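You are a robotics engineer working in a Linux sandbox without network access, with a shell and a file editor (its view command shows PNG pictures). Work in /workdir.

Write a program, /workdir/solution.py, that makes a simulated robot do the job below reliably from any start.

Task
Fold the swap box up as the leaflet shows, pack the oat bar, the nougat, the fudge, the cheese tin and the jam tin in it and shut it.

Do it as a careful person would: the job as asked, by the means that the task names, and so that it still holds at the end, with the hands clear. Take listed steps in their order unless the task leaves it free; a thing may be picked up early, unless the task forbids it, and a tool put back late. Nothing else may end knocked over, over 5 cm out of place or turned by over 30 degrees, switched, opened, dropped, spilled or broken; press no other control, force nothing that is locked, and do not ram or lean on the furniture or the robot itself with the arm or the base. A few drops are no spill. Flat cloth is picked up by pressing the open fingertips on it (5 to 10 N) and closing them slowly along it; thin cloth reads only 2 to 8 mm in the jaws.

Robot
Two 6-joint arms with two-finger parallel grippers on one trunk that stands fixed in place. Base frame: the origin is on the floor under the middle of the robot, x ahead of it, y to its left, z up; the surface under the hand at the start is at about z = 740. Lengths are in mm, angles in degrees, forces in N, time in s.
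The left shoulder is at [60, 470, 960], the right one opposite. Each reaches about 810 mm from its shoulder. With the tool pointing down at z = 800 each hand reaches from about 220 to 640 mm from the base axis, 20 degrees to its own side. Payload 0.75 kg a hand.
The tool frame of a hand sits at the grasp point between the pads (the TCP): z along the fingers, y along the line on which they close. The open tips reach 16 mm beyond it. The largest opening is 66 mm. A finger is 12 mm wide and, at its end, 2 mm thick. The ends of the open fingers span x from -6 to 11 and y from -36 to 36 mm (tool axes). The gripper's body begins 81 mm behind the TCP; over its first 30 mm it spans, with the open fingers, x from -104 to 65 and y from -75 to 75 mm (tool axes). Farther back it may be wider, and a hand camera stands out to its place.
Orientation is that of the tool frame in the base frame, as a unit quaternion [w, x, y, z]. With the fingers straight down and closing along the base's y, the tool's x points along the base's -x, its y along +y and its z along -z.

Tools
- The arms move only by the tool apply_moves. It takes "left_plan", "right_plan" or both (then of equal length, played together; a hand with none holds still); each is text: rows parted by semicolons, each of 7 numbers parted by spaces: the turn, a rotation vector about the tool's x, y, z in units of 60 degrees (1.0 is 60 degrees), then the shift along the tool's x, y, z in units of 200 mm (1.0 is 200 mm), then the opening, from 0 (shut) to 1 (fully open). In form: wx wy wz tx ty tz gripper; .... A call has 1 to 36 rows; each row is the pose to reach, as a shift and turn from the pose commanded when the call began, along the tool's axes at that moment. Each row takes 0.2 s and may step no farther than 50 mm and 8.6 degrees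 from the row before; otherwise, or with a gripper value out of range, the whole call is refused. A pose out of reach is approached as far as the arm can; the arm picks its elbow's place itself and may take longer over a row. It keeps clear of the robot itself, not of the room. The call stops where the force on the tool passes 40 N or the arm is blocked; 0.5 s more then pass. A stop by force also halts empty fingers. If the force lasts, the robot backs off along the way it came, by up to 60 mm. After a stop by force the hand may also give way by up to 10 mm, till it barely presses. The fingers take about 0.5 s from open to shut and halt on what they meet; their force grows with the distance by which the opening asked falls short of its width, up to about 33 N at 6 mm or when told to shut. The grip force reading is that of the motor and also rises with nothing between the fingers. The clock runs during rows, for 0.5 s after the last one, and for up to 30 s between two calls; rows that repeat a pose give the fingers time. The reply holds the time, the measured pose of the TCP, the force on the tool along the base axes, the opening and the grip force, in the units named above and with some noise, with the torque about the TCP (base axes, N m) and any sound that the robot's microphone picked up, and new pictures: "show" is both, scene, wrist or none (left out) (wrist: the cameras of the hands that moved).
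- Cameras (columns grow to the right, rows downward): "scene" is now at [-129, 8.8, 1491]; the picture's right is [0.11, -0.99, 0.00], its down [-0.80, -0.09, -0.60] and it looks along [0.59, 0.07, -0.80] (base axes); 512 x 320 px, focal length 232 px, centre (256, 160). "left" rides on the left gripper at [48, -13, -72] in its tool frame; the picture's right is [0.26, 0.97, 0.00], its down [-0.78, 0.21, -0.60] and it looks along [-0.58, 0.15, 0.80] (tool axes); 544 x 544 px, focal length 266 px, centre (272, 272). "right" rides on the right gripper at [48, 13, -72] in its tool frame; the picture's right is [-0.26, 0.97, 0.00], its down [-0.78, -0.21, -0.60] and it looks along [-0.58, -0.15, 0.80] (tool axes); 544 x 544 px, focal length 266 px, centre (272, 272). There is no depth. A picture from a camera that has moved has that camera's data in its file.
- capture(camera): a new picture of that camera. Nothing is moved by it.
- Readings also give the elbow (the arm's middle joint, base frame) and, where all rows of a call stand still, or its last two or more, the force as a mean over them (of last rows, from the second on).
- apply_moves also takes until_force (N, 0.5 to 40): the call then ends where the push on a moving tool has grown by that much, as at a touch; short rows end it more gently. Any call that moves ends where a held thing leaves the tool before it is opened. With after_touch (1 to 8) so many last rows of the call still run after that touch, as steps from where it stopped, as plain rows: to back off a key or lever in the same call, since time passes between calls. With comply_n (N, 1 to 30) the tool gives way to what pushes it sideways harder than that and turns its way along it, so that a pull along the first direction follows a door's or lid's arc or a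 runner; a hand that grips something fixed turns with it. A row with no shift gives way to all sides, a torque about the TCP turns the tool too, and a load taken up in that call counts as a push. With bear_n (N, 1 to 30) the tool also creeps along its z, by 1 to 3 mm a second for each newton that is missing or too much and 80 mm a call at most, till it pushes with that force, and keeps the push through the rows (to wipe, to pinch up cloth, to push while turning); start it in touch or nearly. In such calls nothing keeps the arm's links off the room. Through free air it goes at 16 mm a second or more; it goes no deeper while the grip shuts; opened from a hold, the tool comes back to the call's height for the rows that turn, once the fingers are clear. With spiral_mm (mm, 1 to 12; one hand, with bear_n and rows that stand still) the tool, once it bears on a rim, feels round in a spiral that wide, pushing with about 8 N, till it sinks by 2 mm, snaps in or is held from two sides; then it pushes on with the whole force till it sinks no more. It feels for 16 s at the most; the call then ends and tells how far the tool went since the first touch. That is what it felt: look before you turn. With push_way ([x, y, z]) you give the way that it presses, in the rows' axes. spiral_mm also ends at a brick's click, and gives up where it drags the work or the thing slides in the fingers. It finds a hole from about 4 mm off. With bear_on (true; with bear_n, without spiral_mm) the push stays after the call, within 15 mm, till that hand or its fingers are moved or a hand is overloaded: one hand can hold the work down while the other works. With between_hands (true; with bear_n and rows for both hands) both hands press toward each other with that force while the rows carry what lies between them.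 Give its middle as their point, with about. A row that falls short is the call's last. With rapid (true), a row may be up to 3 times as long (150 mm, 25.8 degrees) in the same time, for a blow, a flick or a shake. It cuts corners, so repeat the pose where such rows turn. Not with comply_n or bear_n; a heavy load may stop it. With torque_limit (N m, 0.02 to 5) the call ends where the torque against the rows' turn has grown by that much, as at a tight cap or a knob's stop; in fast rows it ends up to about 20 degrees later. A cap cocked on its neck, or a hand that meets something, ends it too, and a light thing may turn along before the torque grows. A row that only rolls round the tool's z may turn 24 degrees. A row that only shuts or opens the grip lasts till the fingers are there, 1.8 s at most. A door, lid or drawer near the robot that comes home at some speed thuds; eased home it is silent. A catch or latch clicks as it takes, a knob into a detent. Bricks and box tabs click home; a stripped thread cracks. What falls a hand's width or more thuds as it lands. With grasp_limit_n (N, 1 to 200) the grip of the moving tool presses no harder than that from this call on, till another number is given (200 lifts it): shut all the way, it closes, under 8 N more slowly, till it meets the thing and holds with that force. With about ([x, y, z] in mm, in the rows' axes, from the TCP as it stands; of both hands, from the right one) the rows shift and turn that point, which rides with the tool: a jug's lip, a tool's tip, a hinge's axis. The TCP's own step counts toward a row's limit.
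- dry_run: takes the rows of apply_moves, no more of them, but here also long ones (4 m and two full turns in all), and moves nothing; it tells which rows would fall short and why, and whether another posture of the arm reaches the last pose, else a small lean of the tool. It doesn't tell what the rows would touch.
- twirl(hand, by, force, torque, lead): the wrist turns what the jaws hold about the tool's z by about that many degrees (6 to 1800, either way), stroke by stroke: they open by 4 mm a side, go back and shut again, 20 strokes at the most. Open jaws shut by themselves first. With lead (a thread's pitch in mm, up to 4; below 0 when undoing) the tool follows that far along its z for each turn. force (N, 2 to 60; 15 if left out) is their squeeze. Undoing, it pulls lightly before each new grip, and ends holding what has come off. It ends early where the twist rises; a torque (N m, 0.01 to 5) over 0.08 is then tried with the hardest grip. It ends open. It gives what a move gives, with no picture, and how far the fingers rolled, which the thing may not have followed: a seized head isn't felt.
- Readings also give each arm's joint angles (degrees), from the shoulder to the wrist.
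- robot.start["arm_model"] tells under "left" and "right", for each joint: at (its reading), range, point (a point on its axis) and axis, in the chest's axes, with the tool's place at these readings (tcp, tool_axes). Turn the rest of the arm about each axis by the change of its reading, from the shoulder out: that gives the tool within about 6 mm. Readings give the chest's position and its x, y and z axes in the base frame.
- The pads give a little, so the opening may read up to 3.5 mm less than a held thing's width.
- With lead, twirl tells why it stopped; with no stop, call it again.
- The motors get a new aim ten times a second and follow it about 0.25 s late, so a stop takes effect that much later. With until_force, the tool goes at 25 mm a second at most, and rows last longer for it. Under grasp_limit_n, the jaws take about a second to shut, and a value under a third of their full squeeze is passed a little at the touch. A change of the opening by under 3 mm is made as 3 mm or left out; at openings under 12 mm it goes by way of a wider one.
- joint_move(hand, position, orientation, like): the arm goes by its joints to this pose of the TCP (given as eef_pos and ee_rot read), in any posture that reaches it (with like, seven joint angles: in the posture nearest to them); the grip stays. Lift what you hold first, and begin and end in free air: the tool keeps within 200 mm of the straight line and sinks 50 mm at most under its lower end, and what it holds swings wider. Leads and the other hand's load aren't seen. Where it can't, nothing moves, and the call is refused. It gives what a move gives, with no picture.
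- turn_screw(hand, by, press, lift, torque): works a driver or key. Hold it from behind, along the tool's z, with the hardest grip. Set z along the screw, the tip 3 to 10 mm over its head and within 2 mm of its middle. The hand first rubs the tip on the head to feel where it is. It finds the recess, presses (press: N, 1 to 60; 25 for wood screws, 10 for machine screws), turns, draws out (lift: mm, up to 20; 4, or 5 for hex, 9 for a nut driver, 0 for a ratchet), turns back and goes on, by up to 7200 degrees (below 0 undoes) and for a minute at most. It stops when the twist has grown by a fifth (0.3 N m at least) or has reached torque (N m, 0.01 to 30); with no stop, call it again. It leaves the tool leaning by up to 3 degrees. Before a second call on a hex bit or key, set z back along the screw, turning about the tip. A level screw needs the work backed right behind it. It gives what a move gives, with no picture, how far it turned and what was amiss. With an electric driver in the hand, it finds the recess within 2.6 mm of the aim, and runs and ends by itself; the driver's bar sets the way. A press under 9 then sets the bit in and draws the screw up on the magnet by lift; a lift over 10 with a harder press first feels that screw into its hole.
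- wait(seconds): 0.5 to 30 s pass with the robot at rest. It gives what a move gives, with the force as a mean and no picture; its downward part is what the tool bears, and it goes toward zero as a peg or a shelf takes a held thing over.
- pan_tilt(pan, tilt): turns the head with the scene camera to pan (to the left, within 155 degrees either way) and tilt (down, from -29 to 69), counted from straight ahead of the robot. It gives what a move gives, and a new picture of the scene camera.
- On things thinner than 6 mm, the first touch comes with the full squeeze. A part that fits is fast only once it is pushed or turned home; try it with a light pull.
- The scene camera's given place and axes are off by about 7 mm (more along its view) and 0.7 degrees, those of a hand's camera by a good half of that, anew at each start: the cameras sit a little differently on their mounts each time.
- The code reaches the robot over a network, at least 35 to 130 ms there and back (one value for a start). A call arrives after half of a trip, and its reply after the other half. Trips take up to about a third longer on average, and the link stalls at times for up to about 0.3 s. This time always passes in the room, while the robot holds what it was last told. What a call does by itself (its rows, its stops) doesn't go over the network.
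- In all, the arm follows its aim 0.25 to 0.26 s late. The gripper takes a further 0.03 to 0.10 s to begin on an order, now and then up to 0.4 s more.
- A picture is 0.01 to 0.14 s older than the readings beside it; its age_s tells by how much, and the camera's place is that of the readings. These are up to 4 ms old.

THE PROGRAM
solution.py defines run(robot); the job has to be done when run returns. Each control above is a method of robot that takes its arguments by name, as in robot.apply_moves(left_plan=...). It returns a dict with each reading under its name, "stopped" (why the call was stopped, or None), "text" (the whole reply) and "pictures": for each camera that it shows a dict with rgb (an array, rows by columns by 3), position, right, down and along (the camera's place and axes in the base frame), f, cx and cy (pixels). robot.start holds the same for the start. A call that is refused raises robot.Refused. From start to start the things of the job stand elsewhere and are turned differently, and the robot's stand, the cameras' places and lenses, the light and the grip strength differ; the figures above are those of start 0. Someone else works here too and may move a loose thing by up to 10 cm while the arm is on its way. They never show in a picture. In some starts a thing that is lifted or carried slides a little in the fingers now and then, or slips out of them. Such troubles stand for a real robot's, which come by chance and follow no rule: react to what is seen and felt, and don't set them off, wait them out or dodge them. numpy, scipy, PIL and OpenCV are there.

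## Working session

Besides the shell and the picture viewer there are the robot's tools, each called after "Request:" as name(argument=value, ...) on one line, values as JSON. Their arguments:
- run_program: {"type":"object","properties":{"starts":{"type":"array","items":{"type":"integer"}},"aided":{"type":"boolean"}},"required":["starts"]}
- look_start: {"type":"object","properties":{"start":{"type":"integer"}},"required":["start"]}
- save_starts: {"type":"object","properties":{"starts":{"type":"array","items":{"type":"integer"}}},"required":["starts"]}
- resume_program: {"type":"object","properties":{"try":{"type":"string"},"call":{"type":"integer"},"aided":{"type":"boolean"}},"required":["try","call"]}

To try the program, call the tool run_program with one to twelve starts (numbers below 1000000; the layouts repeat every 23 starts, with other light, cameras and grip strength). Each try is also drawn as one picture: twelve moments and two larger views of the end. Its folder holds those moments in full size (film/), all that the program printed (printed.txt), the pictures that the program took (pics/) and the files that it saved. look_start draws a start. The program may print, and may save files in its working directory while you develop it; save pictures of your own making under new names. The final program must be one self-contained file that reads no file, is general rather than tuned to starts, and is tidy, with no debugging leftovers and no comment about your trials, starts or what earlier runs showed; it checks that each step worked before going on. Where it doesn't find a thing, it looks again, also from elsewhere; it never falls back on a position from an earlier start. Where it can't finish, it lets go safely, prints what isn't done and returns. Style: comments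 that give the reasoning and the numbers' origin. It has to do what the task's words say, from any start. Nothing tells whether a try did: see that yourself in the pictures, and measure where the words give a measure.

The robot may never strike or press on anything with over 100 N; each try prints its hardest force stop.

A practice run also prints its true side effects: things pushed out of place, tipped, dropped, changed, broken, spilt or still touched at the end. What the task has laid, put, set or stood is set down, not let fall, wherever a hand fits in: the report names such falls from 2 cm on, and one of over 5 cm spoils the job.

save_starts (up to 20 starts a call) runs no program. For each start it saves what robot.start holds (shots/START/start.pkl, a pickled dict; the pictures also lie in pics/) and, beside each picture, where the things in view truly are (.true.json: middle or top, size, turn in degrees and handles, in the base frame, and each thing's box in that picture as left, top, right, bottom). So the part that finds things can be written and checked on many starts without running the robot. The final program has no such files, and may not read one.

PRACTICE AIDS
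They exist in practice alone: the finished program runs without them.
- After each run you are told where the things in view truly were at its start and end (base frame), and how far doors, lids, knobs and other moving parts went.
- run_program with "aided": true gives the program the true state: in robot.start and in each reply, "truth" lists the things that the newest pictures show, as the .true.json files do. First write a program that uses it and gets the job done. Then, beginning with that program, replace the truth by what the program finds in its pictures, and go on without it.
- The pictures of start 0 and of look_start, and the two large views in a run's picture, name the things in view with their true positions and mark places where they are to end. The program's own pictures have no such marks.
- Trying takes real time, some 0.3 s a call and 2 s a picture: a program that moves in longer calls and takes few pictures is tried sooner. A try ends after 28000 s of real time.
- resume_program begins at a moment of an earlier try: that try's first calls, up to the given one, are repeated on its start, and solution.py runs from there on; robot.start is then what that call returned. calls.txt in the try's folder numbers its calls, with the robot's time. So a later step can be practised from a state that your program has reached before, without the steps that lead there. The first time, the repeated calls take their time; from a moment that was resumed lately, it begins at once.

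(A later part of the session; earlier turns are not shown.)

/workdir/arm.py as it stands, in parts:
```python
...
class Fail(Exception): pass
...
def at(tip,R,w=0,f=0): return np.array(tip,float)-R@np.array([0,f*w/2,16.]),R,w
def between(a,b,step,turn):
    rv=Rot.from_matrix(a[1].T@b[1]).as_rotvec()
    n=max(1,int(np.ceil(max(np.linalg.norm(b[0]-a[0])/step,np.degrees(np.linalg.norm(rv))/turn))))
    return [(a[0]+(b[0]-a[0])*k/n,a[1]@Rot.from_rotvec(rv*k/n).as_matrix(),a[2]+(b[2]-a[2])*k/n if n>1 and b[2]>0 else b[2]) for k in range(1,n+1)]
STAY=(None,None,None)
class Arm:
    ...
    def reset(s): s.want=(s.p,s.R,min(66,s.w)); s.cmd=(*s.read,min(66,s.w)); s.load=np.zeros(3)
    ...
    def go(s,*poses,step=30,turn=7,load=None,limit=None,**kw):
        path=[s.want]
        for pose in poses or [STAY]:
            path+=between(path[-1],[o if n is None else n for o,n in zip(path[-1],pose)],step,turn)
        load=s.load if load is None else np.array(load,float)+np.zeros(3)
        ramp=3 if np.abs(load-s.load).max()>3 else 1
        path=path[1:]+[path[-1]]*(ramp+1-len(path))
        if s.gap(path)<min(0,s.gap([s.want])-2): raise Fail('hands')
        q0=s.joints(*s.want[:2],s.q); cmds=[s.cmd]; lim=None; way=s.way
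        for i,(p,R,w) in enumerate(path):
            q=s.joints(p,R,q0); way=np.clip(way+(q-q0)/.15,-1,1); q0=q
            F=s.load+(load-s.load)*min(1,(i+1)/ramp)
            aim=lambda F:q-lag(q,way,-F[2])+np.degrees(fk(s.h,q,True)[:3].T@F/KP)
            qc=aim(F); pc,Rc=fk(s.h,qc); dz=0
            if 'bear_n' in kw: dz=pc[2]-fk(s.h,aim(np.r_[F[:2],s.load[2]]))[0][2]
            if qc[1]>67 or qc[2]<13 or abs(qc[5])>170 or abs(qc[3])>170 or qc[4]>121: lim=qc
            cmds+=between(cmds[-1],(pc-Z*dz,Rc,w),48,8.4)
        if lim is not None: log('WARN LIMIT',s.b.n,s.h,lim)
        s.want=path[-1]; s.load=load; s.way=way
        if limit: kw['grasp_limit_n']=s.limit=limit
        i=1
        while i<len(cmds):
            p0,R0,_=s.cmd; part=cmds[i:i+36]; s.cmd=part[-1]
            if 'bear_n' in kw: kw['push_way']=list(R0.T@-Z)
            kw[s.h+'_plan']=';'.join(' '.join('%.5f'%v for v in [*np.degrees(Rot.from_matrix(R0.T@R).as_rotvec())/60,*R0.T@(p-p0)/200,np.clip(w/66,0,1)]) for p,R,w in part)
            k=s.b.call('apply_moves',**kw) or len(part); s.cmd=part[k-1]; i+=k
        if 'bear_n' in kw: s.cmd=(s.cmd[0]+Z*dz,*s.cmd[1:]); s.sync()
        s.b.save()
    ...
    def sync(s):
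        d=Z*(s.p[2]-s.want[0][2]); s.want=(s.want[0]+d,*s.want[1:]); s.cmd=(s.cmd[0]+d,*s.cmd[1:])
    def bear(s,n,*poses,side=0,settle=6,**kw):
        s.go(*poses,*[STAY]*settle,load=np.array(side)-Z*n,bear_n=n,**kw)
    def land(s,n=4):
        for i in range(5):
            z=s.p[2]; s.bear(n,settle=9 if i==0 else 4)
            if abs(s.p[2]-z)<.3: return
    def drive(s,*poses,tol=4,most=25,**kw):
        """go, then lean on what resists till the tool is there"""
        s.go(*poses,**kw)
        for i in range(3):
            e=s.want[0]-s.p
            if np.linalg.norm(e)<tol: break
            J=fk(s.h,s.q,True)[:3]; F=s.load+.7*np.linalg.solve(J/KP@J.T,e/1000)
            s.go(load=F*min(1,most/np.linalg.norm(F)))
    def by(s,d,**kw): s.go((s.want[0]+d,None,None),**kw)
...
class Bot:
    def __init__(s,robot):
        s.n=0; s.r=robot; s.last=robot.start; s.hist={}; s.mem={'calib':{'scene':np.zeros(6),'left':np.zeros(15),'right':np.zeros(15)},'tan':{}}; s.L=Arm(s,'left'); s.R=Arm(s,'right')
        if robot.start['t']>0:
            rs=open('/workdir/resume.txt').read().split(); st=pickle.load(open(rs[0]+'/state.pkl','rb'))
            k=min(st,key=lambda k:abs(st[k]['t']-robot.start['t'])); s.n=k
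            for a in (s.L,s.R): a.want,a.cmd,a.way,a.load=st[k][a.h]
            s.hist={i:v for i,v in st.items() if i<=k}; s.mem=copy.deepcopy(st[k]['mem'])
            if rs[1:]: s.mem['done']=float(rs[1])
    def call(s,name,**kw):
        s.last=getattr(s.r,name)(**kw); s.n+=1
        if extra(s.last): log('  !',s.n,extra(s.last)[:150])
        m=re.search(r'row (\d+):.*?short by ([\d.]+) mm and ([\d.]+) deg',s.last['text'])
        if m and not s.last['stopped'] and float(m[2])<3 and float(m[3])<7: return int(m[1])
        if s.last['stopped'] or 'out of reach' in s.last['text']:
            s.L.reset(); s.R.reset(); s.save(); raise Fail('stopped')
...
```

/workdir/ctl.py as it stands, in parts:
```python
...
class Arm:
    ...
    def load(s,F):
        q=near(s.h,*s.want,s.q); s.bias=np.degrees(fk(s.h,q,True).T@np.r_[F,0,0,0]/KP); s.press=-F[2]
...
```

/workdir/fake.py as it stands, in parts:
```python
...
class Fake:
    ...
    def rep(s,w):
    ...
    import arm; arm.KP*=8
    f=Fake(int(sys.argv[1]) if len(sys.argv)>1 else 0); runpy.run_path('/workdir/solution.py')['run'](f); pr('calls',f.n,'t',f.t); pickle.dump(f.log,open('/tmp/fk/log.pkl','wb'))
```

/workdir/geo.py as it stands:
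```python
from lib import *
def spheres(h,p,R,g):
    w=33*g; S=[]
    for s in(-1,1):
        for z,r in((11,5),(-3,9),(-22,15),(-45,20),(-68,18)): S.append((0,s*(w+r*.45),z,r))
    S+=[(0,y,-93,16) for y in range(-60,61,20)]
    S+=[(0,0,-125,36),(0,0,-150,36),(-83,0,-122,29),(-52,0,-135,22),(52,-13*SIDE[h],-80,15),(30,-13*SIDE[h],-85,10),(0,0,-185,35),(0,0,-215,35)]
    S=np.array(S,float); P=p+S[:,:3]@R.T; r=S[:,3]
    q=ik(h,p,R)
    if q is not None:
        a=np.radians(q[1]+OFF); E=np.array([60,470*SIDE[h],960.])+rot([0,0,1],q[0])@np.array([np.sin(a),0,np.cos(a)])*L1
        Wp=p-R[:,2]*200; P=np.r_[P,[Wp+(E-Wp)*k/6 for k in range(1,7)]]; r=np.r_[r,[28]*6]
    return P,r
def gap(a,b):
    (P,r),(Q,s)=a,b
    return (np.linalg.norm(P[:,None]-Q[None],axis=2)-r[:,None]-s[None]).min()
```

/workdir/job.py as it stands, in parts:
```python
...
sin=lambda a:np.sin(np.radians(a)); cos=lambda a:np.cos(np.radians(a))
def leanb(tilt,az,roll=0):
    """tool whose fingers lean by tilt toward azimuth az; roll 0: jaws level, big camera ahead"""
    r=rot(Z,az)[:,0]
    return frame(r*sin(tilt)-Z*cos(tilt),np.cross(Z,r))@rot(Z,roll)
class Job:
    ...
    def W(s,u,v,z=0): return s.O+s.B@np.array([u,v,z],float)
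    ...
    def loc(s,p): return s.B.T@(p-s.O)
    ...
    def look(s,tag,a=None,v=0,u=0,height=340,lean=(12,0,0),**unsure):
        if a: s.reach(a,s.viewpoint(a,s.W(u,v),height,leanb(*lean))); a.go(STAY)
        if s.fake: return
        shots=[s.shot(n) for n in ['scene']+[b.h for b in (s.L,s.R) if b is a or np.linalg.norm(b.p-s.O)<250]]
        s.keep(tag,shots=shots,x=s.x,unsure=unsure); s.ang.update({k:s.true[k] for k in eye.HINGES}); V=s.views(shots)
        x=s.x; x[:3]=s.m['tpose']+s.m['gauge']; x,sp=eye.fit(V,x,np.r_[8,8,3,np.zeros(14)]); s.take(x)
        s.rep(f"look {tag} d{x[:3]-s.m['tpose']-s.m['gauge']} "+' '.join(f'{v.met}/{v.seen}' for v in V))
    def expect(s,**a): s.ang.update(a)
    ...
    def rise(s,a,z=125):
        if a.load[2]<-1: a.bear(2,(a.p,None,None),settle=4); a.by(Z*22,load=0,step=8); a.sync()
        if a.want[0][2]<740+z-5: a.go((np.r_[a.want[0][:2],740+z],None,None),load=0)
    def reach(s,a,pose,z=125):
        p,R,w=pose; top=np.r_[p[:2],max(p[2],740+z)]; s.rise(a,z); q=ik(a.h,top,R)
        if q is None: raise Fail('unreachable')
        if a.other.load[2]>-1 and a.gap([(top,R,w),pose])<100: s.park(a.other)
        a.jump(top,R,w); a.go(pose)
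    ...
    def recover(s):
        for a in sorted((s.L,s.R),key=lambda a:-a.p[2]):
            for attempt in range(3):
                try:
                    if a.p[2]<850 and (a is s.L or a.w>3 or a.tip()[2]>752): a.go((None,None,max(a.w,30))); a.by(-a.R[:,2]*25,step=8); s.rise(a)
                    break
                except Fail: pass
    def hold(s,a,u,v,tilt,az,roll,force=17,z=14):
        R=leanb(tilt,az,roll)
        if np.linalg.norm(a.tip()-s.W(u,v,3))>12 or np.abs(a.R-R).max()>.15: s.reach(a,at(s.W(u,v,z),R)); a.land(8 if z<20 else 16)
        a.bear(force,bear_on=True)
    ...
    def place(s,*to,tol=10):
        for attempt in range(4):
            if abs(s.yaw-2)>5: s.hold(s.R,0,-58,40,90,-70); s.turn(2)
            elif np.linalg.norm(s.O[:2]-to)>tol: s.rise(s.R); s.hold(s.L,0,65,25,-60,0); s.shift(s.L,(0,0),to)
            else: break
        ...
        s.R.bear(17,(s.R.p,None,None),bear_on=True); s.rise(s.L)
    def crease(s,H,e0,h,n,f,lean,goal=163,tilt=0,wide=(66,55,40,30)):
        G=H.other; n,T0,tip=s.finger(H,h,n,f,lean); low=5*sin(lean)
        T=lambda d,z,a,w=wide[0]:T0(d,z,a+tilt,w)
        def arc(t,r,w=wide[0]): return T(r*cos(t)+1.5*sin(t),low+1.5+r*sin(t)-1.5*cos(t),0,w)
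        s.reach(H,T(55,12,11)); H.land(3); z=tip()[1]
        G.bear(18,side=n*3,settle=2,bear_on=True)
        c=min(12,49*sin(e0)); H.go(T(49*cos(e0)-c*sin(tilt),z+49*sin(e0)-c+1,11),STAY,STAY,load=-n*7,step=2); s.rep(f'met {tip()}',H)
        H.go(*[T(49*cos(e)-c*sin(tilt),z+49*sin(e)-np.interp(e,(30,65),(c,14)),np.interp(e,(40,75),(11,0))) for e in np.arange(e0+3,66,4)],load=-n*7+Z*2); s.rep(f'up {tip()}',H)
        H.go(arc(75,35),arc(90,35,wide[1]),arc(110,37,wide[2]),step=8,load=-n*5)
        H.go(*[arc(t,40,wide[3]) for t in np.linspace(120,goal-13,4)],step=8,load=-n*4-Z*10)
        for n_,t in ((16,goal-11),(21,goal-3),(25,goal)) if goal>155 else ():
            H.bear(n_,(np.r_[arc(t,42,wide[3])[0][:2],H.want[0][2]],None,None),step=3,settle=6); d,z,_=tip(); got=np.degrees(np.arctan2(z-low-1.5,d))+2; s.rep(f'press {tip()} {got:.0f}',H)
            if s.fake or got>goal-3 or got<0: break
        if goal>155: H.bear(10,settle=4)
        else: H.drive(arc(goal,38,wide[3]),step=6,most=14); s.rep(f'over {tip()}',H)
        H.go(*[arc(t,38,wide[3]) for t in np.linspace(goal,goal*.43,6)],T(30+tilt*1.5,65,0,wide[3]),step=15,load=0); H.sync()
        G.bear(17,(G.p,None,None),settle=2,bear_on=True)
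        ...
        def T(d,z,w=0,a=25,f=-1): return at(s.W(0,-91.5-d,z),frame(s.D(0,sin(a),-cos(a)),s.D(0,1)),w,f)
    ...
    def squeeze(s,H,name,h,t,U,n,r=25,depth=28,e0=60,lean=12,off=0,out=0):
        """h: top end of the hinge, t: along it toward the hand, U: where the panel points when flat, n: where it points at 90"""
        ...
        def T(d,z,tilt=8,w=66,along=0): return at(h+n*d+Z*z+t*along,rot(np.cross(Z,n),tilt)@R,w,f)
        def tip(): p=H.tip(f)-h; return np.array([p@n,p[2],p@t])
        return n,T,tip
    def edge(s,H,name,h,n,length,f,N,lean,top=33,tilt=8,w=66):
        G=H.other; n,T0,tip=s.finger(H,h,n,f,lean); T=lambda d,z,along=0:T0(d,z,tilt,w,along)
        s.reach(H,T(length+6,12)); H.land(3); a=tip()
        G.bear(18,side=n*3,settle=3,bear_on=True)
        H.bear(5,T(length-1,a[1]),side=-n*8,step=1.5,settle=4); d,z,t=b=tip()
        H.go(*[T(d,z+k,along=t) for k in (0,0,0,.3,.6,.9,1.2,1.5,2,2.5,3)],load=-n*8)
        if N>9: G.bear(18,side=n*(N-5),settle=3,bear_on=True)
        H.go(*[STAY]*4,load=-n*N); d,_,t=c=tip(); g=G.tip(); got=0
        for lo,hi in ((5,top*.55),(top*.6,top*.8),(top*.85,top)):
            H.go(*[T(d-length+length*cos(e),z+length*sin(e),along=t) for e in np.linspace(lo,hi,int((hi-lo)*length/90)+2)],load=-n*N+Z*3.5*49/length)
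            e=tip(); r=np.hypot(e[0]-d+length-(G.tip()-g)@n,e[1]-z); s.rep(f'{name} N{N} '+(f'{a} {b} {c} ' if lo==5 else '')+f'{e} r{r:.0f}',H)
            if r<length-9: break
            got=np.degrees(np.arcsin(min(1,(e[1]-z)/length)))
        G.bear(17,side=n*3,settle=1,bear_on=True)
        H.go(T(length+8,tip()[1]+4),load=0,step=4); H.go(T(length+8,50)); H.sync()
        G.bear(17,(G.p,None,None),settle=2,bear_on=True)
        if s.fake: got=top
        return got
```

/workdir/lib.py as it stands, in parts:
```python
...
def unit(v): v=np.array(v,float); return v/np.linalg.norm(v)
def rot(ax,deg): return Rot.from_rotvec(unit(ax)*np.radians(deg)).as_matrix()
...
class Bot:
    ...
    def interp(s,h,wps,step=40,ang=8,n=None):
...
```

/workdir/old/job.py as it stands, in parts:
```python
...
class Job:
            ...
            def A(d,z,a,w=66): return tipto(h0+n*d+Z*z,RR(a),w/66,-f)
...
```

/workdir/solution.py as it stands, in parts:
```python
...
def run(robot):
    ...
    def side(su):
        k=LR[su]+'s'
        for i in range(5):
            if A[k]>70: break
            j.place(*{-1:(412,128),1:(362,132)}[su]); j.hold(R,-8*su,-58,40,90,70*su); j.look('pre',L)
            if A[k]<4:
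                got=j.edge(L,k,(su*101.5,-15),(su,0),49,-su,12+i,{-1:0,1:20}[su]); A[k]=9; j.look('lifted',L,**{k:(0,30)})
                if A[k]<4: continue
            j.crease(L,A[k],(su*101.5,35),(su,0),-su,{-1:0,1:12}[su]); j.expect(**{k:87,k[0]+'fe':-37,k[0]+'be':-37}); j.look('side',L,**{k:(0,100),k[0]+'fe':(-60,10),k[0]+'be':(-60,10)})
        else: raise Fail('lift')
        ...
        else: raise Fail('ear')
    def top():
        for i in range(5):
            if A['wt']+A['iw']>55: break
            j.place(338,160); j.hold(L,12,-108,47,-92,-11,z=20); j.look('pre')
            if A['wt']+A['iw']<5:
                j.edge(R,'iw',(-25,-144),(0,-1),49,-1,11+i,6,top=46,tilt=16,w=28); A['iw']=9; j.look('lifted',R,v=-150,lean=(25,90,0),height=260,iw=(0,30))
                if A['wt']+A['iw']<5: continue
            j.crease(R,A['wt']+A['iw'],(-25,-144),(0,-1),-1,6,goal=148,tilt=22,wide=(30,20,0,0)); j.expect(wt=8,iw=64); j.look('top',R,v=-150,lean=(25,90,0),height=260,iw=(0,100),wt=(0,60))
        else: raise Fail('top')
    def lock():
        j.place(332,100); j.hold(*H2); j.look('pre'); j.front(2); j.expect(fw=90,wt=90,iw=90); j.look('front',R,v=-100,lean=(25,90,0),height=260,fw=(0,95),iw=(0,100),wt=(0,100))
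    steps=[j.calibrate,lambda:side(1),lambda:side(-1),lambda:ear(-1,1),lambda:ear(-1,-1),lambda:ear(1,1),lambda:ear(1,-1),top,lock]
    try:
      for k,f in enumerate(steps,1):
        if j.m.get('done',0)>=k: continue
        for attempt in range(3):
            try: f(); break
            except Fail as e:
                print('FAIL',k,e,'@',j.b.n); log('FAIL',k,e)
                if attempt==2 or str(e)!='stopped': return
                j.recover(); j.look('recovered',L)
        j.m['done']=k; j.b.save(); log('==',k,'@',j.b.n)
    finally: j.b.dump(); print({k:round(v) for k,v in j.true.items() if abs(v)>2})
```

```bash
cd /workdir
python3 - <<'E'
s=open('arm.py').read()
a=s.index("        i=1\n        while i<len(cmds):"); b=s.index("        if 'bear_n' in kw: s.cmd=")
s=s[:a]+'''        cmds=cmds[1:]
        while cmds:
            p0,R0,_=s.cmd; part=cmds[:36]; s.cmd=part[-1]
            if 'bear_n' in kw: kw['push_way']=list(R0.T@-Z)
            kw[s.h+'_plan']=';'.join(' '.join('%.5f'%v for v in [*np.degrees(Rot.from_matrix(R0.T@R).as_rotvec())/60,*R0.T@(p-p0)/200,np.clip(w/66,0,1)]) for p,R,w in part)
            k=s.b.call('apply_moves',**kw) or len(part); s.cmd=part[k-1]; cmds=cmds[k:]
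            if s.b.last['stopped']:
                o=s.other; held=-o.load[2]; s.cmd=(*s.read,s.cmd[2]); cmds=between(s.cmd,part[k-1],20,5)+cmds; o.reset()
                if held>1: o.bear(held,settle=3,bear_on=True)
'''+s[b:]
s=s.replace("        if s.last['stopped'] or 'out of reach'","        if s.last['stopped'] and 'held thing left' in s.last['text'] and not s.carrying: return int(re.search(r'stopped in row (\\d+)',s.last['text'])[1])\n        if s.last['stopped'] or 'out of reach'")
s=s.replace("s.n=0; s.r=robot;","s.n=0; s.carrying=False; s.r=robot;")
open('arm.py','w').write(s)
s=open('job.py').read()
a=s.index("    def hold("); b=s.index("    def crease(")
s=s[:a]+'''    def hold(s,a,u,v,tilt,az,roll,force=17,z=14,tol=12):
        R=leanb(tilt,az,roll)
        if np.linalg.norm(a.tip()-s.W(u,v,5))>tol+2 or np.abs(a.R-R).max()>.15:
            s.reach(a,at(s.W(u,v,z),R)); a.land(8 if z<20 else 16)
            for attempt in range(3):
                e=(s.W(u,v)-a.tip())*[1,1,0]
                if np.linalg.norm(e)<tol: break
                a.by(Z*5,load=0); a.by(e); a.land()
        if force: a.bear(force,bear_on=True)
    def shift(s,a,to):
        """slide the box with the holding hand"""
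        for attempt in range(2):
            d=np.r_[to,740]-s.O
            if np.linalg.norm(d)<7: break
            goal=a.p+d; a.by(d,load=unit(d)*4-Z*11,step=8); s.rep(f'dragged {s.B.T@(goal-a.p)}',a)
            a.go(load=-Z*8); s.O=s.O+d; s.look('shifted')
        s.rise(a)
    def place(s,*to,tol=10):
        for attempt in range(4):
            if abs(s.yaw-2)>5: s.hold(s.R,0,-58,40,90,-70,force=8); s.turn(2)
            elif np.linalg.norm(s.O[:2]-to)>tol: s.rise(s.R); s.hold(s.L,0,50,25,-60,0,force=0); s.shift(s.L,to)
            else: break
    def turn(s,yaw1=0):
        """the right hand is the pivot, the left swings the lid"""
        s.hold(s.L,0,170,15,-40,0,force=0)
        for attempt in range(4):
            d=yaw1-s.yaw
            if abs(d)<2.5: break
            d+=np.sign(d)*2
            c=s.R.tip(); p=s.L.want[0]; t=s.L.tip(); n=int(abs(d)/1.5)+1
            s.L.go(*[(p+(rot(Z,d*k/n)-np.eye(3))@((t-c)*[1,1,0]),None,None) for k in range(1,n+1)],load=unit(np.cross(Z,t-c))*np.sign(d)*4-Z*11); s.rep('swung',s.L)
            s.B=rot(Z,d)@s.B; s.O=s.O+(rot(Z,d)-np.eye(3))@((s.O-c)*[1,1,0])
            s.look('turned')
        s.rise(s.L); s.R.go((s.R.p,None,None))
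'''+s[b:]
s=s.replace("if a.load[2]<-1: a.bear(2,(a.p,None,None),settle=4); a.by(Z*22,load=0,step=8); a.sync()","if a.load[2]<-1: a.go((a.p,None,None),*[STAY]*3,load=0); a.by(Z*22,step=8); a.sync()")
s=s.replace("goal=163,tilt=0,wide=(66,55,40,30)):","goal=163,tilt=0,wide=(66,55,40,30),firm=1,length=49):")
a=s.index("        s.reach(H,T(55,12,11))"); b=s.index("        for n_,t in ((16")
s=s[:a]+'''        s.reach(H,T(length+6,12,11)); H.land(3); z=tip()[1]
        G.bear(18,side=n*3,settle=2,bear_on=True)
        c=min(12,length*sin(e0)); H.go(T(length*cos(e0)-c*sin(tilt),z+length*sin(e0)-c+1,11),STAY,STAY,load=-n*7*firm,step=2 if e0<25 else 5); s.rep(f'met {tip()}',H)
        H.go(*[T(length*cos(e)-c*sin(tilt),z+length*sin(e)-np.interp(e,(30,65),(c,14)),np.interp(e,(40,75),(11,0))) for e in np.arange(min(e0,60)+3,66,4)],load=(-n*7+Z*2)*firm); s.rep(f'up {tip()}',H)
        H.go(*[arc(t,r+length-49,w) for t,r,w in zip((75,90,110),(35,35,37),wide) if t<goal+5],step=8,load=-n*5*firm); s.rep(f'upright {tip()}',H)
        if goal>120: H.go(*[arc(t,length-9,wide[3]) for t in np.linspace(120,goal-13,4)],step=8,load=(-n*4-Z*10)*firm)
'''+s[b:]
s=s.replace("        else: H.drive(arc(goal,38,wide[3]),step=6,most=14); s.rep(f'over {tip()}',H)","        elif goal>120: H.drive(arc(goal,length-11,wide[3]),step=6,most=10); s.rep(f'over {tip()}',H)")
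s=s.replace("H.go(*[arc(t,38,wide[3]) for t in np.linspace(goal,goal*.43,6)]","H.go(*[arc(t,length-11,wide[3]) for t in np.linspace(goal,goal*.43,6)]")
s=s.replace("load=-n*N+Z*3.5*49/length)","load=-n*N+Z*(lift+(6.3-N*sin(hi*.9))/cos(hi*.9)))").replace("top=33,tilt=8,w=66):","top=33,tilt=8,w=66,lift=0):")
s=s.replace("H.go(*[STAY]*4,load=-n*N); d,_,t=c=tip()","H.go(*[STAY]*4,load=-n*N+Z*min(0,lift)); d,_,t=c=tip()")
open('job.py','w').write(s)
s=open('solution.py').read()
s=s.replace("49,-su,12+i,{-1:0,1:20}[su])","49,-su,13+i,{-1:0,1:20}[su],lift={-1:2,1:4}[su])")
a=s.index("    def top():"); b=s.index("    def lock():")
s=s[:a]+'''    def top():
        for i in range(7):
            e=A['wt']+A['iw']
            if e>55: break
            j.place(338,160); j.hold(L,12,-108 if e>28 else -148.5,47,-92,-11,z=20 if e>28 else 14,tol=12 if e>28 else 1.5); j.look('pre'); j.rep(f'holder {j.loc(L.tip())}')
            if e<4:
                j.edge(R,'iw',(-15,-147.4),(0,-1),45.6,-1,13+i,6,tilt=14,w=28,lift=-1); A['iw']=9
            else:
                j.crease(R,e,(-15,-147.4),(0,-1),-1,6,goal=148 if e>28 else 90,tilt=22,wide=(30,20,0,0),firm=.6,length=45.6); j.expect(iw=64 if e>28 else 42)
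            j.look('top',R,v=-150,lean=(25,90,0),height=260,iw=(0,100),wt=(0,60))
        else: raise Fail('top')
'''+s[b:]
s=s.replace("for attempt in range(3):","for attempt in range(4):").replace("attempt==2 or","attempt==3 or k==9 or")
open('solution.py','w').write(s)
E
python3 fake.py 3
```

```text
  WARN call 120 edge hands [13. 21. 19.]
  WARN call 280 jump hands [ 3.  0. 16.]
  WARN call 282 bear table left 17.0
  WARN call 330 crease hands [13.  3.  5.]
  WARN call 399 front joint right [63. 68. 33. -6. 88. 60.]
calls 405 t 702.8000000000143
```

```bash
cd /workdir; sed -i 's/j.place(338,160); j.hold(L,12/j.place(338,160); j.rise(R); j.hold(L,12/' solution.py; python3 fake.py 3
```

```text
  WARN call 120 edge hands [13. 21. 19.]
  WARN call 286 bear table left 17.0
  WARN call 331 crease hands [13.  3.  5.]
  WARN call 400 front joint right [63. 68. 33. -6. 88. 60.]
calls 406 t 704.5000000000146
```

Request:
run_program(starts=[2,3,11], aided=true)

```text
start 2: the program ran to its end; ended at 855 s after 566 calls; force stops 0; side effects: swap box front is still touched; swap box roll is still touched; picture: runs/074_start2/film.png
truly, at the start (base frame, mm): swap box middle [411.0, 85.0, 741.0], turned -2.0 degrees; oat bar middle [289.0, -210.0, 749.0], turned -102.0 degrees; swap box inside top [411.0, 87.0, 743.0], turned -2.0 degrees; nougat middle [416.0, -238.0, 749.0], turned -116.0 degrees; fudge middle [505.0, -202.0, 748.0], turned -102.0 degrees; cheese tin middle [319.0, -335.0, 749.0], turned -100.0 degrees; jam tin middle [585.0, -281.0, 749.0], turned -76.0 degrees; swap box left side middle [285.0, 90.0, 741.0], turned to 0.0 degrees (shut 90.0, open 0.0); swap box front wall middle [407.0, -31.0, 741.0], turned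 to -0.0 degrees (shut 90.0, open 0.0); swap box left front ear middle [281.0, -28.0, 741.0], turned to -0.0 degrees (shut 90.0, open 0.0); swap box wall top middle [406.0, -59.0, 741.0], turned to -0.0 degrees (shut 90.0, open 0.0); swap box inner wall middle [405.0, -86.0, 741.0], turned to 0.0 degrees (shut 90.0, open 0.0); swap box left back ear middle [289.0, 205.0, 741.0], turned to 0.0 degrees (shut 90.0, open 0.0); swap box back wall middle [415.0, 201.0, 741.0], turned to -0.0 degrees (shut 90.0, open 0.0); swap box right side middle [537.0, 81.0, 741.0], turned to 0.0 degrees (shut 90.0, open 0.0); swap box right front ear middle [533.0, -37.0, 741.0], turned to -0.0 degrees (shut 90.0, open 0.0)
truly, at the end (base frame, mm): swap box middle [333.0, 162.0, 742.0], turned -4.0 degrees; oat bar middle [289.0, -210.0, 749.0], turned -102.0 degrees; swap box inside top [333.0, 164.0, 743.0], turned -4.0 degrees; nougat middle [416.0, -238.0, 749.0], turned -116.0 degrees; cheese tin middle [319.0, -335.0, 749.0], turned -100.0 degrees; swap box wall top middle [323.0, 18.0, 741.0], turned to 0.6 degrees (shut 90.0, open 0.0); swap box front wall middle [325.0, 46.0, 741.0], turned to -0.1 degrees (shut 90.0, open 0.0); swap box inner wall middle [321.0, -9.0, 742.0], turned to -0.4 degrees (shut 90.0, open 0.0); swap box right front ear middle [401.0, 72.0, 768.0], turned to 95.8 degrees (shut 90.0, open 0.0); swap box left front ear middle [253.0, 80.0, 768.0], turned to 91.8 degrees (shut 90.0, open 0.0); swap box right side middle [435.0, 155.0, 766.0], turned to 87.0 degrees (shut 90.0, open 0.0); swap box left side middle [230.0, 169.0, 766.0], turned to 85.3 degrees (shut 90.0, open 0.0); swap box right back ear middle [414.0, 244.0, 767.0], turned to 93.5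 degrees (shut 90.0, open 0.0); swap box left back ear middle [263.0, 254.0, 768.0], turned to 91.8 degrees (shut 90.0, open 0.0); swap box back wall middle [340.0, 278.0, 742.0], turned to -0.0 degrees (shut 90.0, open 0.0); swap box lid middle [348.0, 389.0, 742.0], turned to 0.0 degrees (shut 90.0, open 0.0)
truly, parts that move: swap box left side turns from 90 (shut) to 0 (open) degrees: 0 at the start, 0 to 161.1 on the way, 85.3 at the end; swap box front wall turns from 90 (shut) to 0 (open) degrees: -0 at the start, -2.5 to 1.8 on the way, -0.1 at the end; swap box left front ear turns from 90 (shut) to 0 (open) degrees: -0 at the start, -78.7 to 172 on the way, 91.8 at the end; swap box wall top turns from 90 (shut) to 0 (open) degrees: -0 at the start, -0 to 13.4 on the way, 0.6 at the end; swap box inner wall turns from 90 (shut) to 0 (open) degrees: 0 at the start, -0.4 to 14.1 on the way, -0.4 at the end; swap box left back ear turns from 90 (shut) to 0 (open) degrees: 0 at the start, -78.6 to 172 on the way, 91.8 at the end; swap box back wall turns from 90 (shut) to 0 (open) degrees: -0 at the start, -1.8 to 0.2 on the way, -0 at the end; swap box right side turns from 90 (shut) to 0 (open) degrees: 0 at the start, 0 to 160.7 on the way, 87 at the end
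FAIL 8 hands @ 445
{'Rs': 87, 'Ls': 85, 'Rbe': 94, 'Lbe': 92, 'Rfe': 96, 'Lfe': 92}

start 3: the program ran to its end; ended at 993 s after 679 calls; force stops 0; side effects: swap box front is still touched; swap box roll is still touched; picture: runs/074_start3/film.png
truly, at the start (base frame, mm): swap box middle [367.0, 98.0, 741.0], turned 4.0 degrees; oat bar middle [361.0, -179.0, 749.0], turned -107.0 degrees; swap box inside top [367.0, 100.0, 743.0], turned 4.0 degrees; nougat middle [462.0, -176.0, 749.0], turned -98.0 degrees; fudge middle [536.0, -118.0, 748.0], turned -63.0 degrees; cheese tin middle [328.0, -335.0, 749.0], turned -85.0 degrees; jam tin middle [451.0, -337.0, 749.0], turned -95.0 degrees; swap box front wall middle [375.0, -18.0, 741.0], turned to -0.0 degrees (shut 90.0, open 0.0); swap box wall top middle [377.0, -46.0, 741.0], turned to -0.0 degrees (shut 90.0, open 0.0); swap box left side middle [241.0, 89.0, 741.0], turned to 0.0 degrees (shut 90.0, open 0.0); swap box inner wall middle [379.0, -73.0, 741.0], turned to 0.0 degrees (shut 90.0, open 0.0); swap box left front ear middle [250.0, -28.0, 741.0], turned to -0.0 degrees (shut 90.0, open 0.0); swap box right side middle [493.0, 107.0, 741.0], turned to 0.0 degrees (shut 90.0, open 0.0); swap box right front ear middle [501.0, -10.0, 741.0], turned to -0.0 degrees (shut 90.0, open 0.0); swap box back wall middle [359.0, 214.0, 741.0], turned to -0.0 degrees (shut 90.0, open 0.0); swap box left back ear middle [233.0, 205.0, 741.0], turned to 0.0 degrees (shut 90.0, open 0.0)
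truly, at the end (base frame, mm): swap box middle [345.0, 144.0, 742.0], turned -4.0 degrees; oat bar middle [361.0, -179.0, 749.0], turned -107.0 degrees; swap box inside top [345.0, 146.0, 743.0], turned -4.0 degrees; nougat middle [462.0, -176.0, 749.0], turned -98.0 degrees; fudge middle [536.0, -118.0, 748.0], turned -63.0 degrees; cheese tin middle [328.0, -335.0, 749.0], turned -85.0 degrees; jam tin middle [451.0, -337.0, 749.0], turned -95.0 degrees; swap box wall top middle [336.0, 0.0, 741.0], turned to 0.8 degrees (shut 90.0, open 0.0); swap box front wall middle [338.0, 28.0, 741.0], turned to -0.1 degrees (shut 90.0, open 0.0); swap box inner wall middle [334.0, -25.0, 751.0], turned to 22.6 degrees (shut 90.0, open 0.0); swap box right front ear middle [413.0, 53.0, 768.0], turned to 93.5 degrees (shut 90.0, open 0.0); swap box left front ear middle [265.0, 62.0, 769.0], turned to 91.4 degrees (shut 90.0, open 0.0); swap box right side middle [448.0, 138.0, 766.0], turned to 86.6 degrees (shut 90.0, open 0.0); swap box left side middle [241.0, 151.0, 766.0], turned to 83.9 degrees (shut 90.0, open 0.0); swap box right back ear middle [426.0, 226.0, 768.0], turned to 93.3 degrees (shut 90.0, open 0.0); swap box left back ear middle [274.0, 236.0, 769.0], turned to 92.4 degrees (shut 90.0, open 0.0)
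truly, parts that move: swap box front wall turns from 90 (shut) to 0 (open) degrees: -0 at the start, -1.4 to 2 on the way, -0.1 at the end; swap box wall top turns from 90 (shut) to 0 (open) degrees: -0 at the start, -0.6 to 13.1 on the way, 0.8 at the end; swap box left side turns from 90 (shut) to 0 (open) degrees: 0 at the start, 0 to 159.8 on the way, 83.9 at the end; swap box inner wall turns from 90 (shut) to 0 (open) degrees: 0 at the start, -0.3 to 49.5 on the way, 22.6 at the end; swap box left front ear turns from 90 (shut) to 0 (open) degrees: -0 at the start, -74.5 to 172 on the way, 91.4 at the end; swap box right side turns from 90 (shut) to 0 (open) degrees: 0 at the start, 0 to 161.4 on the way, 86.6 at the end; swap box right front ear turns from 90 (shut) to 0 (open) degrees: -0 at the start, -78.9 to 172 on the way, 93.5 at the end; swap box back wall turns from 90 (shut) to 0 (open) degrees: -0 at the start, -2.1 to 0.2 on the way, -0 at the end
FAIL 8 top @ 549
{'Rs': 87, 'Ls': 84, 'Rbe': 93, 'Lbe': 92, 'Rfe': 94, 'Lfe': 91, 'iw': 23}

start 11: the program ran to its end; ended at 1315 s after 907 calls; force stops 4, the hardest at 40 N; side effects: swap box front is still touched; swap box inner is still touched; picture: runs/074_start11/film.png
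truly, at the start (base frame, mm): swap box middle [384.0, 97.0, 741.0], turned 32.0 degrees; oat bar middle [256.0, -239.0, 749.0], turned -86.0 degrees; swap box inside top [383.0, 98.0, 743.0], turned 32.0 degrees; nougat middle [423.0, -178.0, 749.0], turned -78.0 degrees; fudge middle [504.0, -129.0, 748.0], turned -76.0 degrees; cheese tin middle [292.0, -355.0, 749.0], turned -76.0 degrees; jam tin middle [400.0, -337.0, 749.0], turned -53.0 degrees; swap box left side middle [276.0, 31.0, 741.0], turned to 0.0 degrees (shut 90.0, open 0.0); swap box front wall middle [444.0, -2.0, 741.0], turned to -0.0 degrees (shut 90.0, open 0.0); swap box left front ear middle [338.0, -69.0, 741.0], turned to -0.0 degrees (shut 90.0, open 0.0); swap box wall top middle [459.0, -26.0, 741.0], turned to -0.0 degrees (shut 90.0, open 0.0); swap box inner wall middle [473.0, -49.0, 741.0], turned to -0.0 degrees (shut 90.0, open 0.0); swap box back wall middle [323.0, 196.0, 741.0], turned to -0.0 degrees (shut 90.0, open 0.0); swap box left back ear middle [216.0, 129.0, 741.0], turned to 0.0 degrees (shut 90.0, open 0.0); swap box right side middle [491.0, 163.0, 741.0], turned to 0.0 degrees (shut 90.0, open 0.0); swap box right front ear middle [552.0, 63.0, 741.0], turned to -0.0 degrees (shut 90.0, open 0.0)
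truly, at the end (base frame, mm): swap box middle [344.0, 173.0, 742.0], turned -1.0 degrees; oat bar middle [256.0, -239.0, 749.0], turned -86.0 degrees; swap box inside top [344.0, 175.0, 744.0], turned -1.0 degrees; nougat middle [423.0, -178.0, 749.0], turned -78.0 degrees; cheese tin middle [292.0, -355.0, 749.0], turned -76.0 degrees; jam tin middle [400.0, -337.0, 749.0], turned -53.0 degrees; swap box front wall middle [342.0, 57.0, 741.0], turned to 0.3 degrees (shut 90.0, open 0.0); swap box inner wall middle [341.0, 30.0, 766.0], turned to 94.7 degrees (shut 90.0, open 0.0); swap box wall top middle [341.0, 29.0, 742.0], turned to 3.8 degrees (shut 90.0, open 0.0); swap box right front ear middle [416.0, 82.0, 768.0], turned to 87.4 degrees (shut 90.0, open 0.0); swap box left front ear middle [268.0, 87.0, 768.0], turned to 90.5 degrees (shut 90.0, open 0.0); swap box right side middle [447.0, 171.0, 767.0], turned to 86.0 degrees (shut 90.0, open 0.0); swap box left side middle [240.0, 175.0, 767.0], turned to 85.2 degrees (shut 90.0, open 0.0); swap box right back ear middle [421.0, 259.0, 769.0], turned to 92.1 degrees (shut 90.0, open 0.0); swap box left back ear middle [269.0, 262.0, 770.0], turned to 91.1 degrees (shut 90.0, open 0.0); swap box back wall middle [346.0, 290.0, 743.0], turned to -0.7 degrees (shut 90.0, open 0.0)
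truly, parts that move: swap box left side turns from 90 (shut) to 0 (open) degrees: 0 at the start, 0 to 161.3 on the way, 85.2 at the end; swap box front wall turns from 90 (shut) to 0 (open) degrees: -0 at the start, -1.7 to 52.8 on the way, 0.3 at the end; swap box left front ear turns from 90 (shut) to 0 (open) degrees: -0 at the start, -78.8 to 172 on the way, 90.5 at the end; swap box wall top turns from 90 (shut) to 0 (open) degrees: -0 at the start, -0.6 to 14 on the way, 3.8 at the end; swap box inner wall turns from 90 (shut) to 0 (open) degrees: -0 at the start, -0.1 to 94.9 on the way, 94.7 at the end; swap box back wall turns from 90 (shut) to 0 (open) degrees: -0 at the start, -1.7 to 0.2 on the way, -0.7 at the end; swap box left back ear turns from 90 (shut) to 0 (open) degrees: 0 at the start, -78.8 to 172 on the way, 91.1 at the end; swap box right side turns from 90 (shut) to 0 (open) degrees: 0 at the start, 0 to 161.5 on the way, 86 at the end
FAIL 8 stopped @ 627
FAIL 8 stopped @ 660
FAIL 8 stopped @ 694
FAIL 8 stopped @ 728
{'Rs': 86, 'Ls': 85, 'Rbe': 92, 'Lbe': 91, 'Rfe': 87, 'Lfe': 90, 'wt': 6, 'iw': 66}
```

```bash
cd /workdir; cat > lg.sh <<'E'
#!/bin/bash
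# lg.sh run start from [to] : compact log
sed -n "/== $3 /,/== ${4:-99} /p" runs/0$1_start$2/log.txt | grep -v 'look pre' | sed 's/ d\[[^]]*\]\( [0-9]*\/[0-9]*\)*//; s/ box \[ */ [/; s/  */ /g; s/\[ /[/g; s/(the readings.*//' | cut -c1-170
E
chmod +x lg.sh; for s in 2 3 11; do echo "-- $s"; ./lg.sh 74 $s 7 | head -34; done
```

```text
-- 2
== 7 @ 340
#356 holder [14.9 -146.8 9. ] [326 169 1] 
#366 iw N13 [56.8 1.3 0.2] [45.5 1.6 -2.2] [45.3 4.6 -5.1] [43.5 15.2 -6.6] r46 e[-1 1 -1] F[3 -7 -8] w30 [326 169 1] wt=8 iw=10
#367 iw N13 [42.5 18.9 -6.6] r46 e[-1 0 -3] F[3 -9 -6] w30 [326 169 1] wt=10 iw=12
#368 iw N13 [41.3 21.8 -6.6] r47 e[-1 -1 -5] F[1 -10 -7] w30 [326 169 1] wt=12 iw=14
#376 look top [326 169 1] wt=0 iw=0
#395 holder [11.2 -146.8 8.8] [327 166 1] 
#405 iw N14 [58.4 1.3 -6.6] [47.1 1.4 -9.5] [48.8 6.2 -14.9] [28.2 21.5 -41.4] r31 e[-27 19 6] F[-1 -1 -6] w28 [328 164 0] 
#413 look top [328 164 0] 
#425 holder [13. -146.9 8.9] [328 164 1] 
#435 iw N15 [57.3 1.4 -5.7] [46.1 1.3 -8.7] [47. 5.6 -14.9] [45.2 16.3 -16.6] r45 e[-1 1 1] F[5 -6 -8] w29 [330 161 -1] wt=9 iw=10
#436 iw N15 [43.9 19.9 -17. ] r45 e[-2 -1 -2] F[5 -7 -8] w29 [330 161 -2] wt=11 iw=12
#437 iw N15 [43.1 22.8 -18.1] r45 e[-3 -2 -4] F[4 -9 -7] w29 [331 160 -2] wt=13 iw=14
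#445 look top [333 162 -4] wt=1 iw=-0
FAIL 8 hands
-- 3
== 7 @ 316
#329 holder [10.3 -153.9 7.2] [340 165 0] 
#339 iw N13 [53.9 1.8 -0.2] [47.2 1.7 -4. ] [32.6 12. -25.1] [10.8 27.6 -44.4] r35 e[-20 19 12] F[1 1 -7] w28 [340 164 0] 
#347 look top [341 162 1] 
#363 holder [8.6 -147.3 7.1] [342 159 1] 
#373 iw N14 [53.6 1.8 -0.2] [46.9 1.7 -3.3] [46.7 7.2 -5.3] [43.7 20.3 -5.5] r47 e[-1 2 4] F[2 -11 -7] w30 [343 159 1] wt=10 iw=12
#374 iw N14 [19. 32.9 -30.1] r36 e[-26 22 11] F[0 1 -5] w28 [342 159 1] wt=0 iw=-0
#382 look top [343 158 1] 
#398 holder [11.2 -147. 7. ] [343 156 1] 
#408 iw N15 [54. 1.8 -0.4] [46.9 1.9 -4.3] [28.2 11.3 -30.8] [3.3 27.4 -53.8] r33 e[-24 22 12] F[0 1 -6] w28 [343 154 1] 
#416 look top [344 152 1] 
#417 holder [11.2 -147.2 7.2] [344 152 1] 
#427 iw N16 [52.1 1.6 -0.1] [47. 1.8 -1.8] [46.8 6.8 -4.4] [44.1 18.3 -4.4] r46 e[-1 2 2] F[3 -10 -5] w30 [345 152 0] wt=8 iw=11
#428 iw N16 [42.8 22.1 -4.4] r46 e[-1 0 0] F[2 -13 -5] w30 [345 152 0] wt=11 iw=13
#429 iw N16 [41.3 25.1 -5. ] r47 e[-1 -1 -1] F[3 -12 -5] w30 [345 152 0] wt=13 iw=15
#437 look top [347 153 0] wt=0 iw=0
#453 holder [9.1 -147.4 7.4] [347 151 0] 
#463 iw N17 [53.1 1.5 0.3] [47.2 1.7 -1.4] [46.3 7.7 -5. ] [16.4 26.7 -33. ] r27 e[-29 27 11] F[0 1 -6] w28 [343 146 -1] iw=2
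#471 look top [344 145 -1] 
#479 dragged [-0.8 3.1 -0.3] e[3 -3 0] F[3 -6 4] w0 [343 148 -1] 
#480 look shifted [343 149 -1] 
#481 dragged [-0.4 0.2 0. ] e[3 -2 0] F[1 -6 4] w0 [339 155 -1] 
#482 look shifted [339 156 -1] 
#497 holder [7.6 -147.3 7. ] [341 154 -1] 
#507 iw N18 [55. 1.8 -1.2] [46.9 1.7 -6. ] [47.1 7.7 -8.3] [42.8 22.4 -8.7] r46 e[-1 3 7] F[5 -9 -3] w30 [342 153 -1] wt=11 iw=14
#508 iw N18 [41.8 25.1 -8.6] r47 e[-1 1 3] F[4 -13 -4] w30 [342 153 -1] iw=16
#509 iw N18 [40.9 26.8 -9. ] r47 e[-2 0 0] F[5 -11 -5] w30 [342 153 -1] wt=12 iw=18
#517 look top [343 152 -2] wt=0 iw=3
#529 holder [9.7 -147.2 7.2] [344 150 -1] 
#539 iw N19 [52.2 1.8 0.6] [46.7 1.5 -2.5] [46.5 8. -3.4] [42.3 22.3 -3.1] r46 e[0 3 7] F[3 -14 -4] w30 [345 149 -2] wt=10 iw=18
#540 iw N19 [39.8 26.3 -3.5] r46 e[-1 2 5] F[4 -11 -5] w29 [345 149 -2] iw=23
#541 iw N19 [23.1 31.7 -23.2] r35 e[-21 16 5] F[0 -6 -5] w28 [345 145 -4] wt=13 iw=49
#549 look top [345 144 -4] wt=1 iw=23
FAIL 8 top
-- 11
== 7 @ 360
#377 holder [10.1 -152.9 8. ] [339 166 -1] 
#387 iw N13 [52.9 1.7 0.9] [45. 1.9 -1.7] [44.9 4.8 -1.9] [43.2 14.5 -1.9] r46 e[-1 0 -1] F[2 -10 -10] w29 [339 166 -1] wt=2 iw=13
#388 iw N13 [19.5 31.1 -22.3] r35 e[-21 20 9] F[0 1 -6] w28 [339 166 -1] wt=-0 iw=0
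#396 look top [341 160 0] 
#408 holder [8.5 -144.9 8.4] [343 155 0] 
#418 iw N14 [52.6 1.9 -2.3] [44.6 1.9 -5.2] [44.3 6. -6.8] [42.5 17.6 -6.6] r47 e[-1 0 2] F[4 -9 -7] w30 [343 156 0] wt=8 iw=11
#419 iw N14 [40.7 22.2 -7. ] r47 e[-1 0 0] F[2 -11 -7] w30 [343 156 0] wt=11 iw=13
#420 iw N14 [20.2 32.1 -29.3] r37 e[-23 16 6] F[0 2 -4] w28 [343 156 0] wt=0 iw=0
#428 look top [344 155 0] 
#440 holder [8.6 -146.6 8.1] [345 152 0] 
#450 iw N15 [53.1 1.7 -1.1] [45.3 2.1 -3.3] [26.4 11.1 -28.6] [1.6 28. -50.3] r33 e[-23 22 12] F[0 -1 -5] w28 [345 149 0] 
#458 look top [346 147 0] 
#466 dragged [-1.3 1.6 -0.1] e[6 -4 0] F[4 -6 4] w0 [344 151 0] 
#467 look shifted [342 152 0] 
#487 holder [8.2 -146.2 7.9] [345 150 0] 
#497 iw N16 [51.6 1.6 -1.8] [45.2 2. -3.2] [45.1 5.9 -5.4] [43. 16.4 -5.4] r46 e[-1 1 0] F[4 -11 -6] w30 [346 149 0] wt=7 iw=10
#498 iw N16 [41.9 20.8 -5.4] r46 e[-1 -1 -1] F[2 -14 -5] w30 [346 149 0] wt=10 iw=13
#499 iw N16 [40.4 24.2 -5.7] r47 e[-1 -2 -3] F[3 -13 -6] w29 [346 149 0] wt=12 iw=15
#507 look top [348 148 -1] wt=0 iw=-0
#515 dragged [-2.9 3.2 -0.3] e[7 -6 0] F[3 -6 5] w0 [346 149 -1] 
#516 look shifted [344 151 -1] 
#517 dragged [-1.1 1.3 0.2] e[7 -5 0] F[4 -6 5] w0 [340 156 -1] 
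#518 look shifted [339 157 -1] 
#538 holder [5.6 -146.1 7.8] [342 155 -1] 
#548 iw N17 [53.2 1.8 0.1] [45.1 2. -3.3] [44.5 7.8 -6. ] [16.1 27.9 -32.7] r30 e[-28 25 12] F[0 1 -6] w28 [342 154 -1] iw=2
#556 look top [343 151 -1] 
#568 holder [8.7 -146.6 7.9] [344 148 0] 
#578 iw N18 [52.5 1.8 -1.1] [45.4 2. -5.9] [45. 8.5 -7.3] [42. 20.8 -7.2] r46 e[-1 2 5] F[3 -14 -5] w30 [345 147 -1] wt=10 iw=14
#579 iw N18 [40.5 24. -7.6] r46 e[-1 1 2] F[4 -11 -5] w30 [345 147 -1] wt=12 iw=16
#580 iw N18 [37.9 28.7 -7.6] r47 e[-1 1 2] F[4 -13 -4] w30 [345 147 -1] iw=22
#588 look top [345 146 -1] wt=0 iw=6
#596 dragged [-1.3 2.9 -0.2] e[4 -6 0] F[3 -6 4] w0 [343 150 -1] 
#597 look shifted [342 152 -1] 
```

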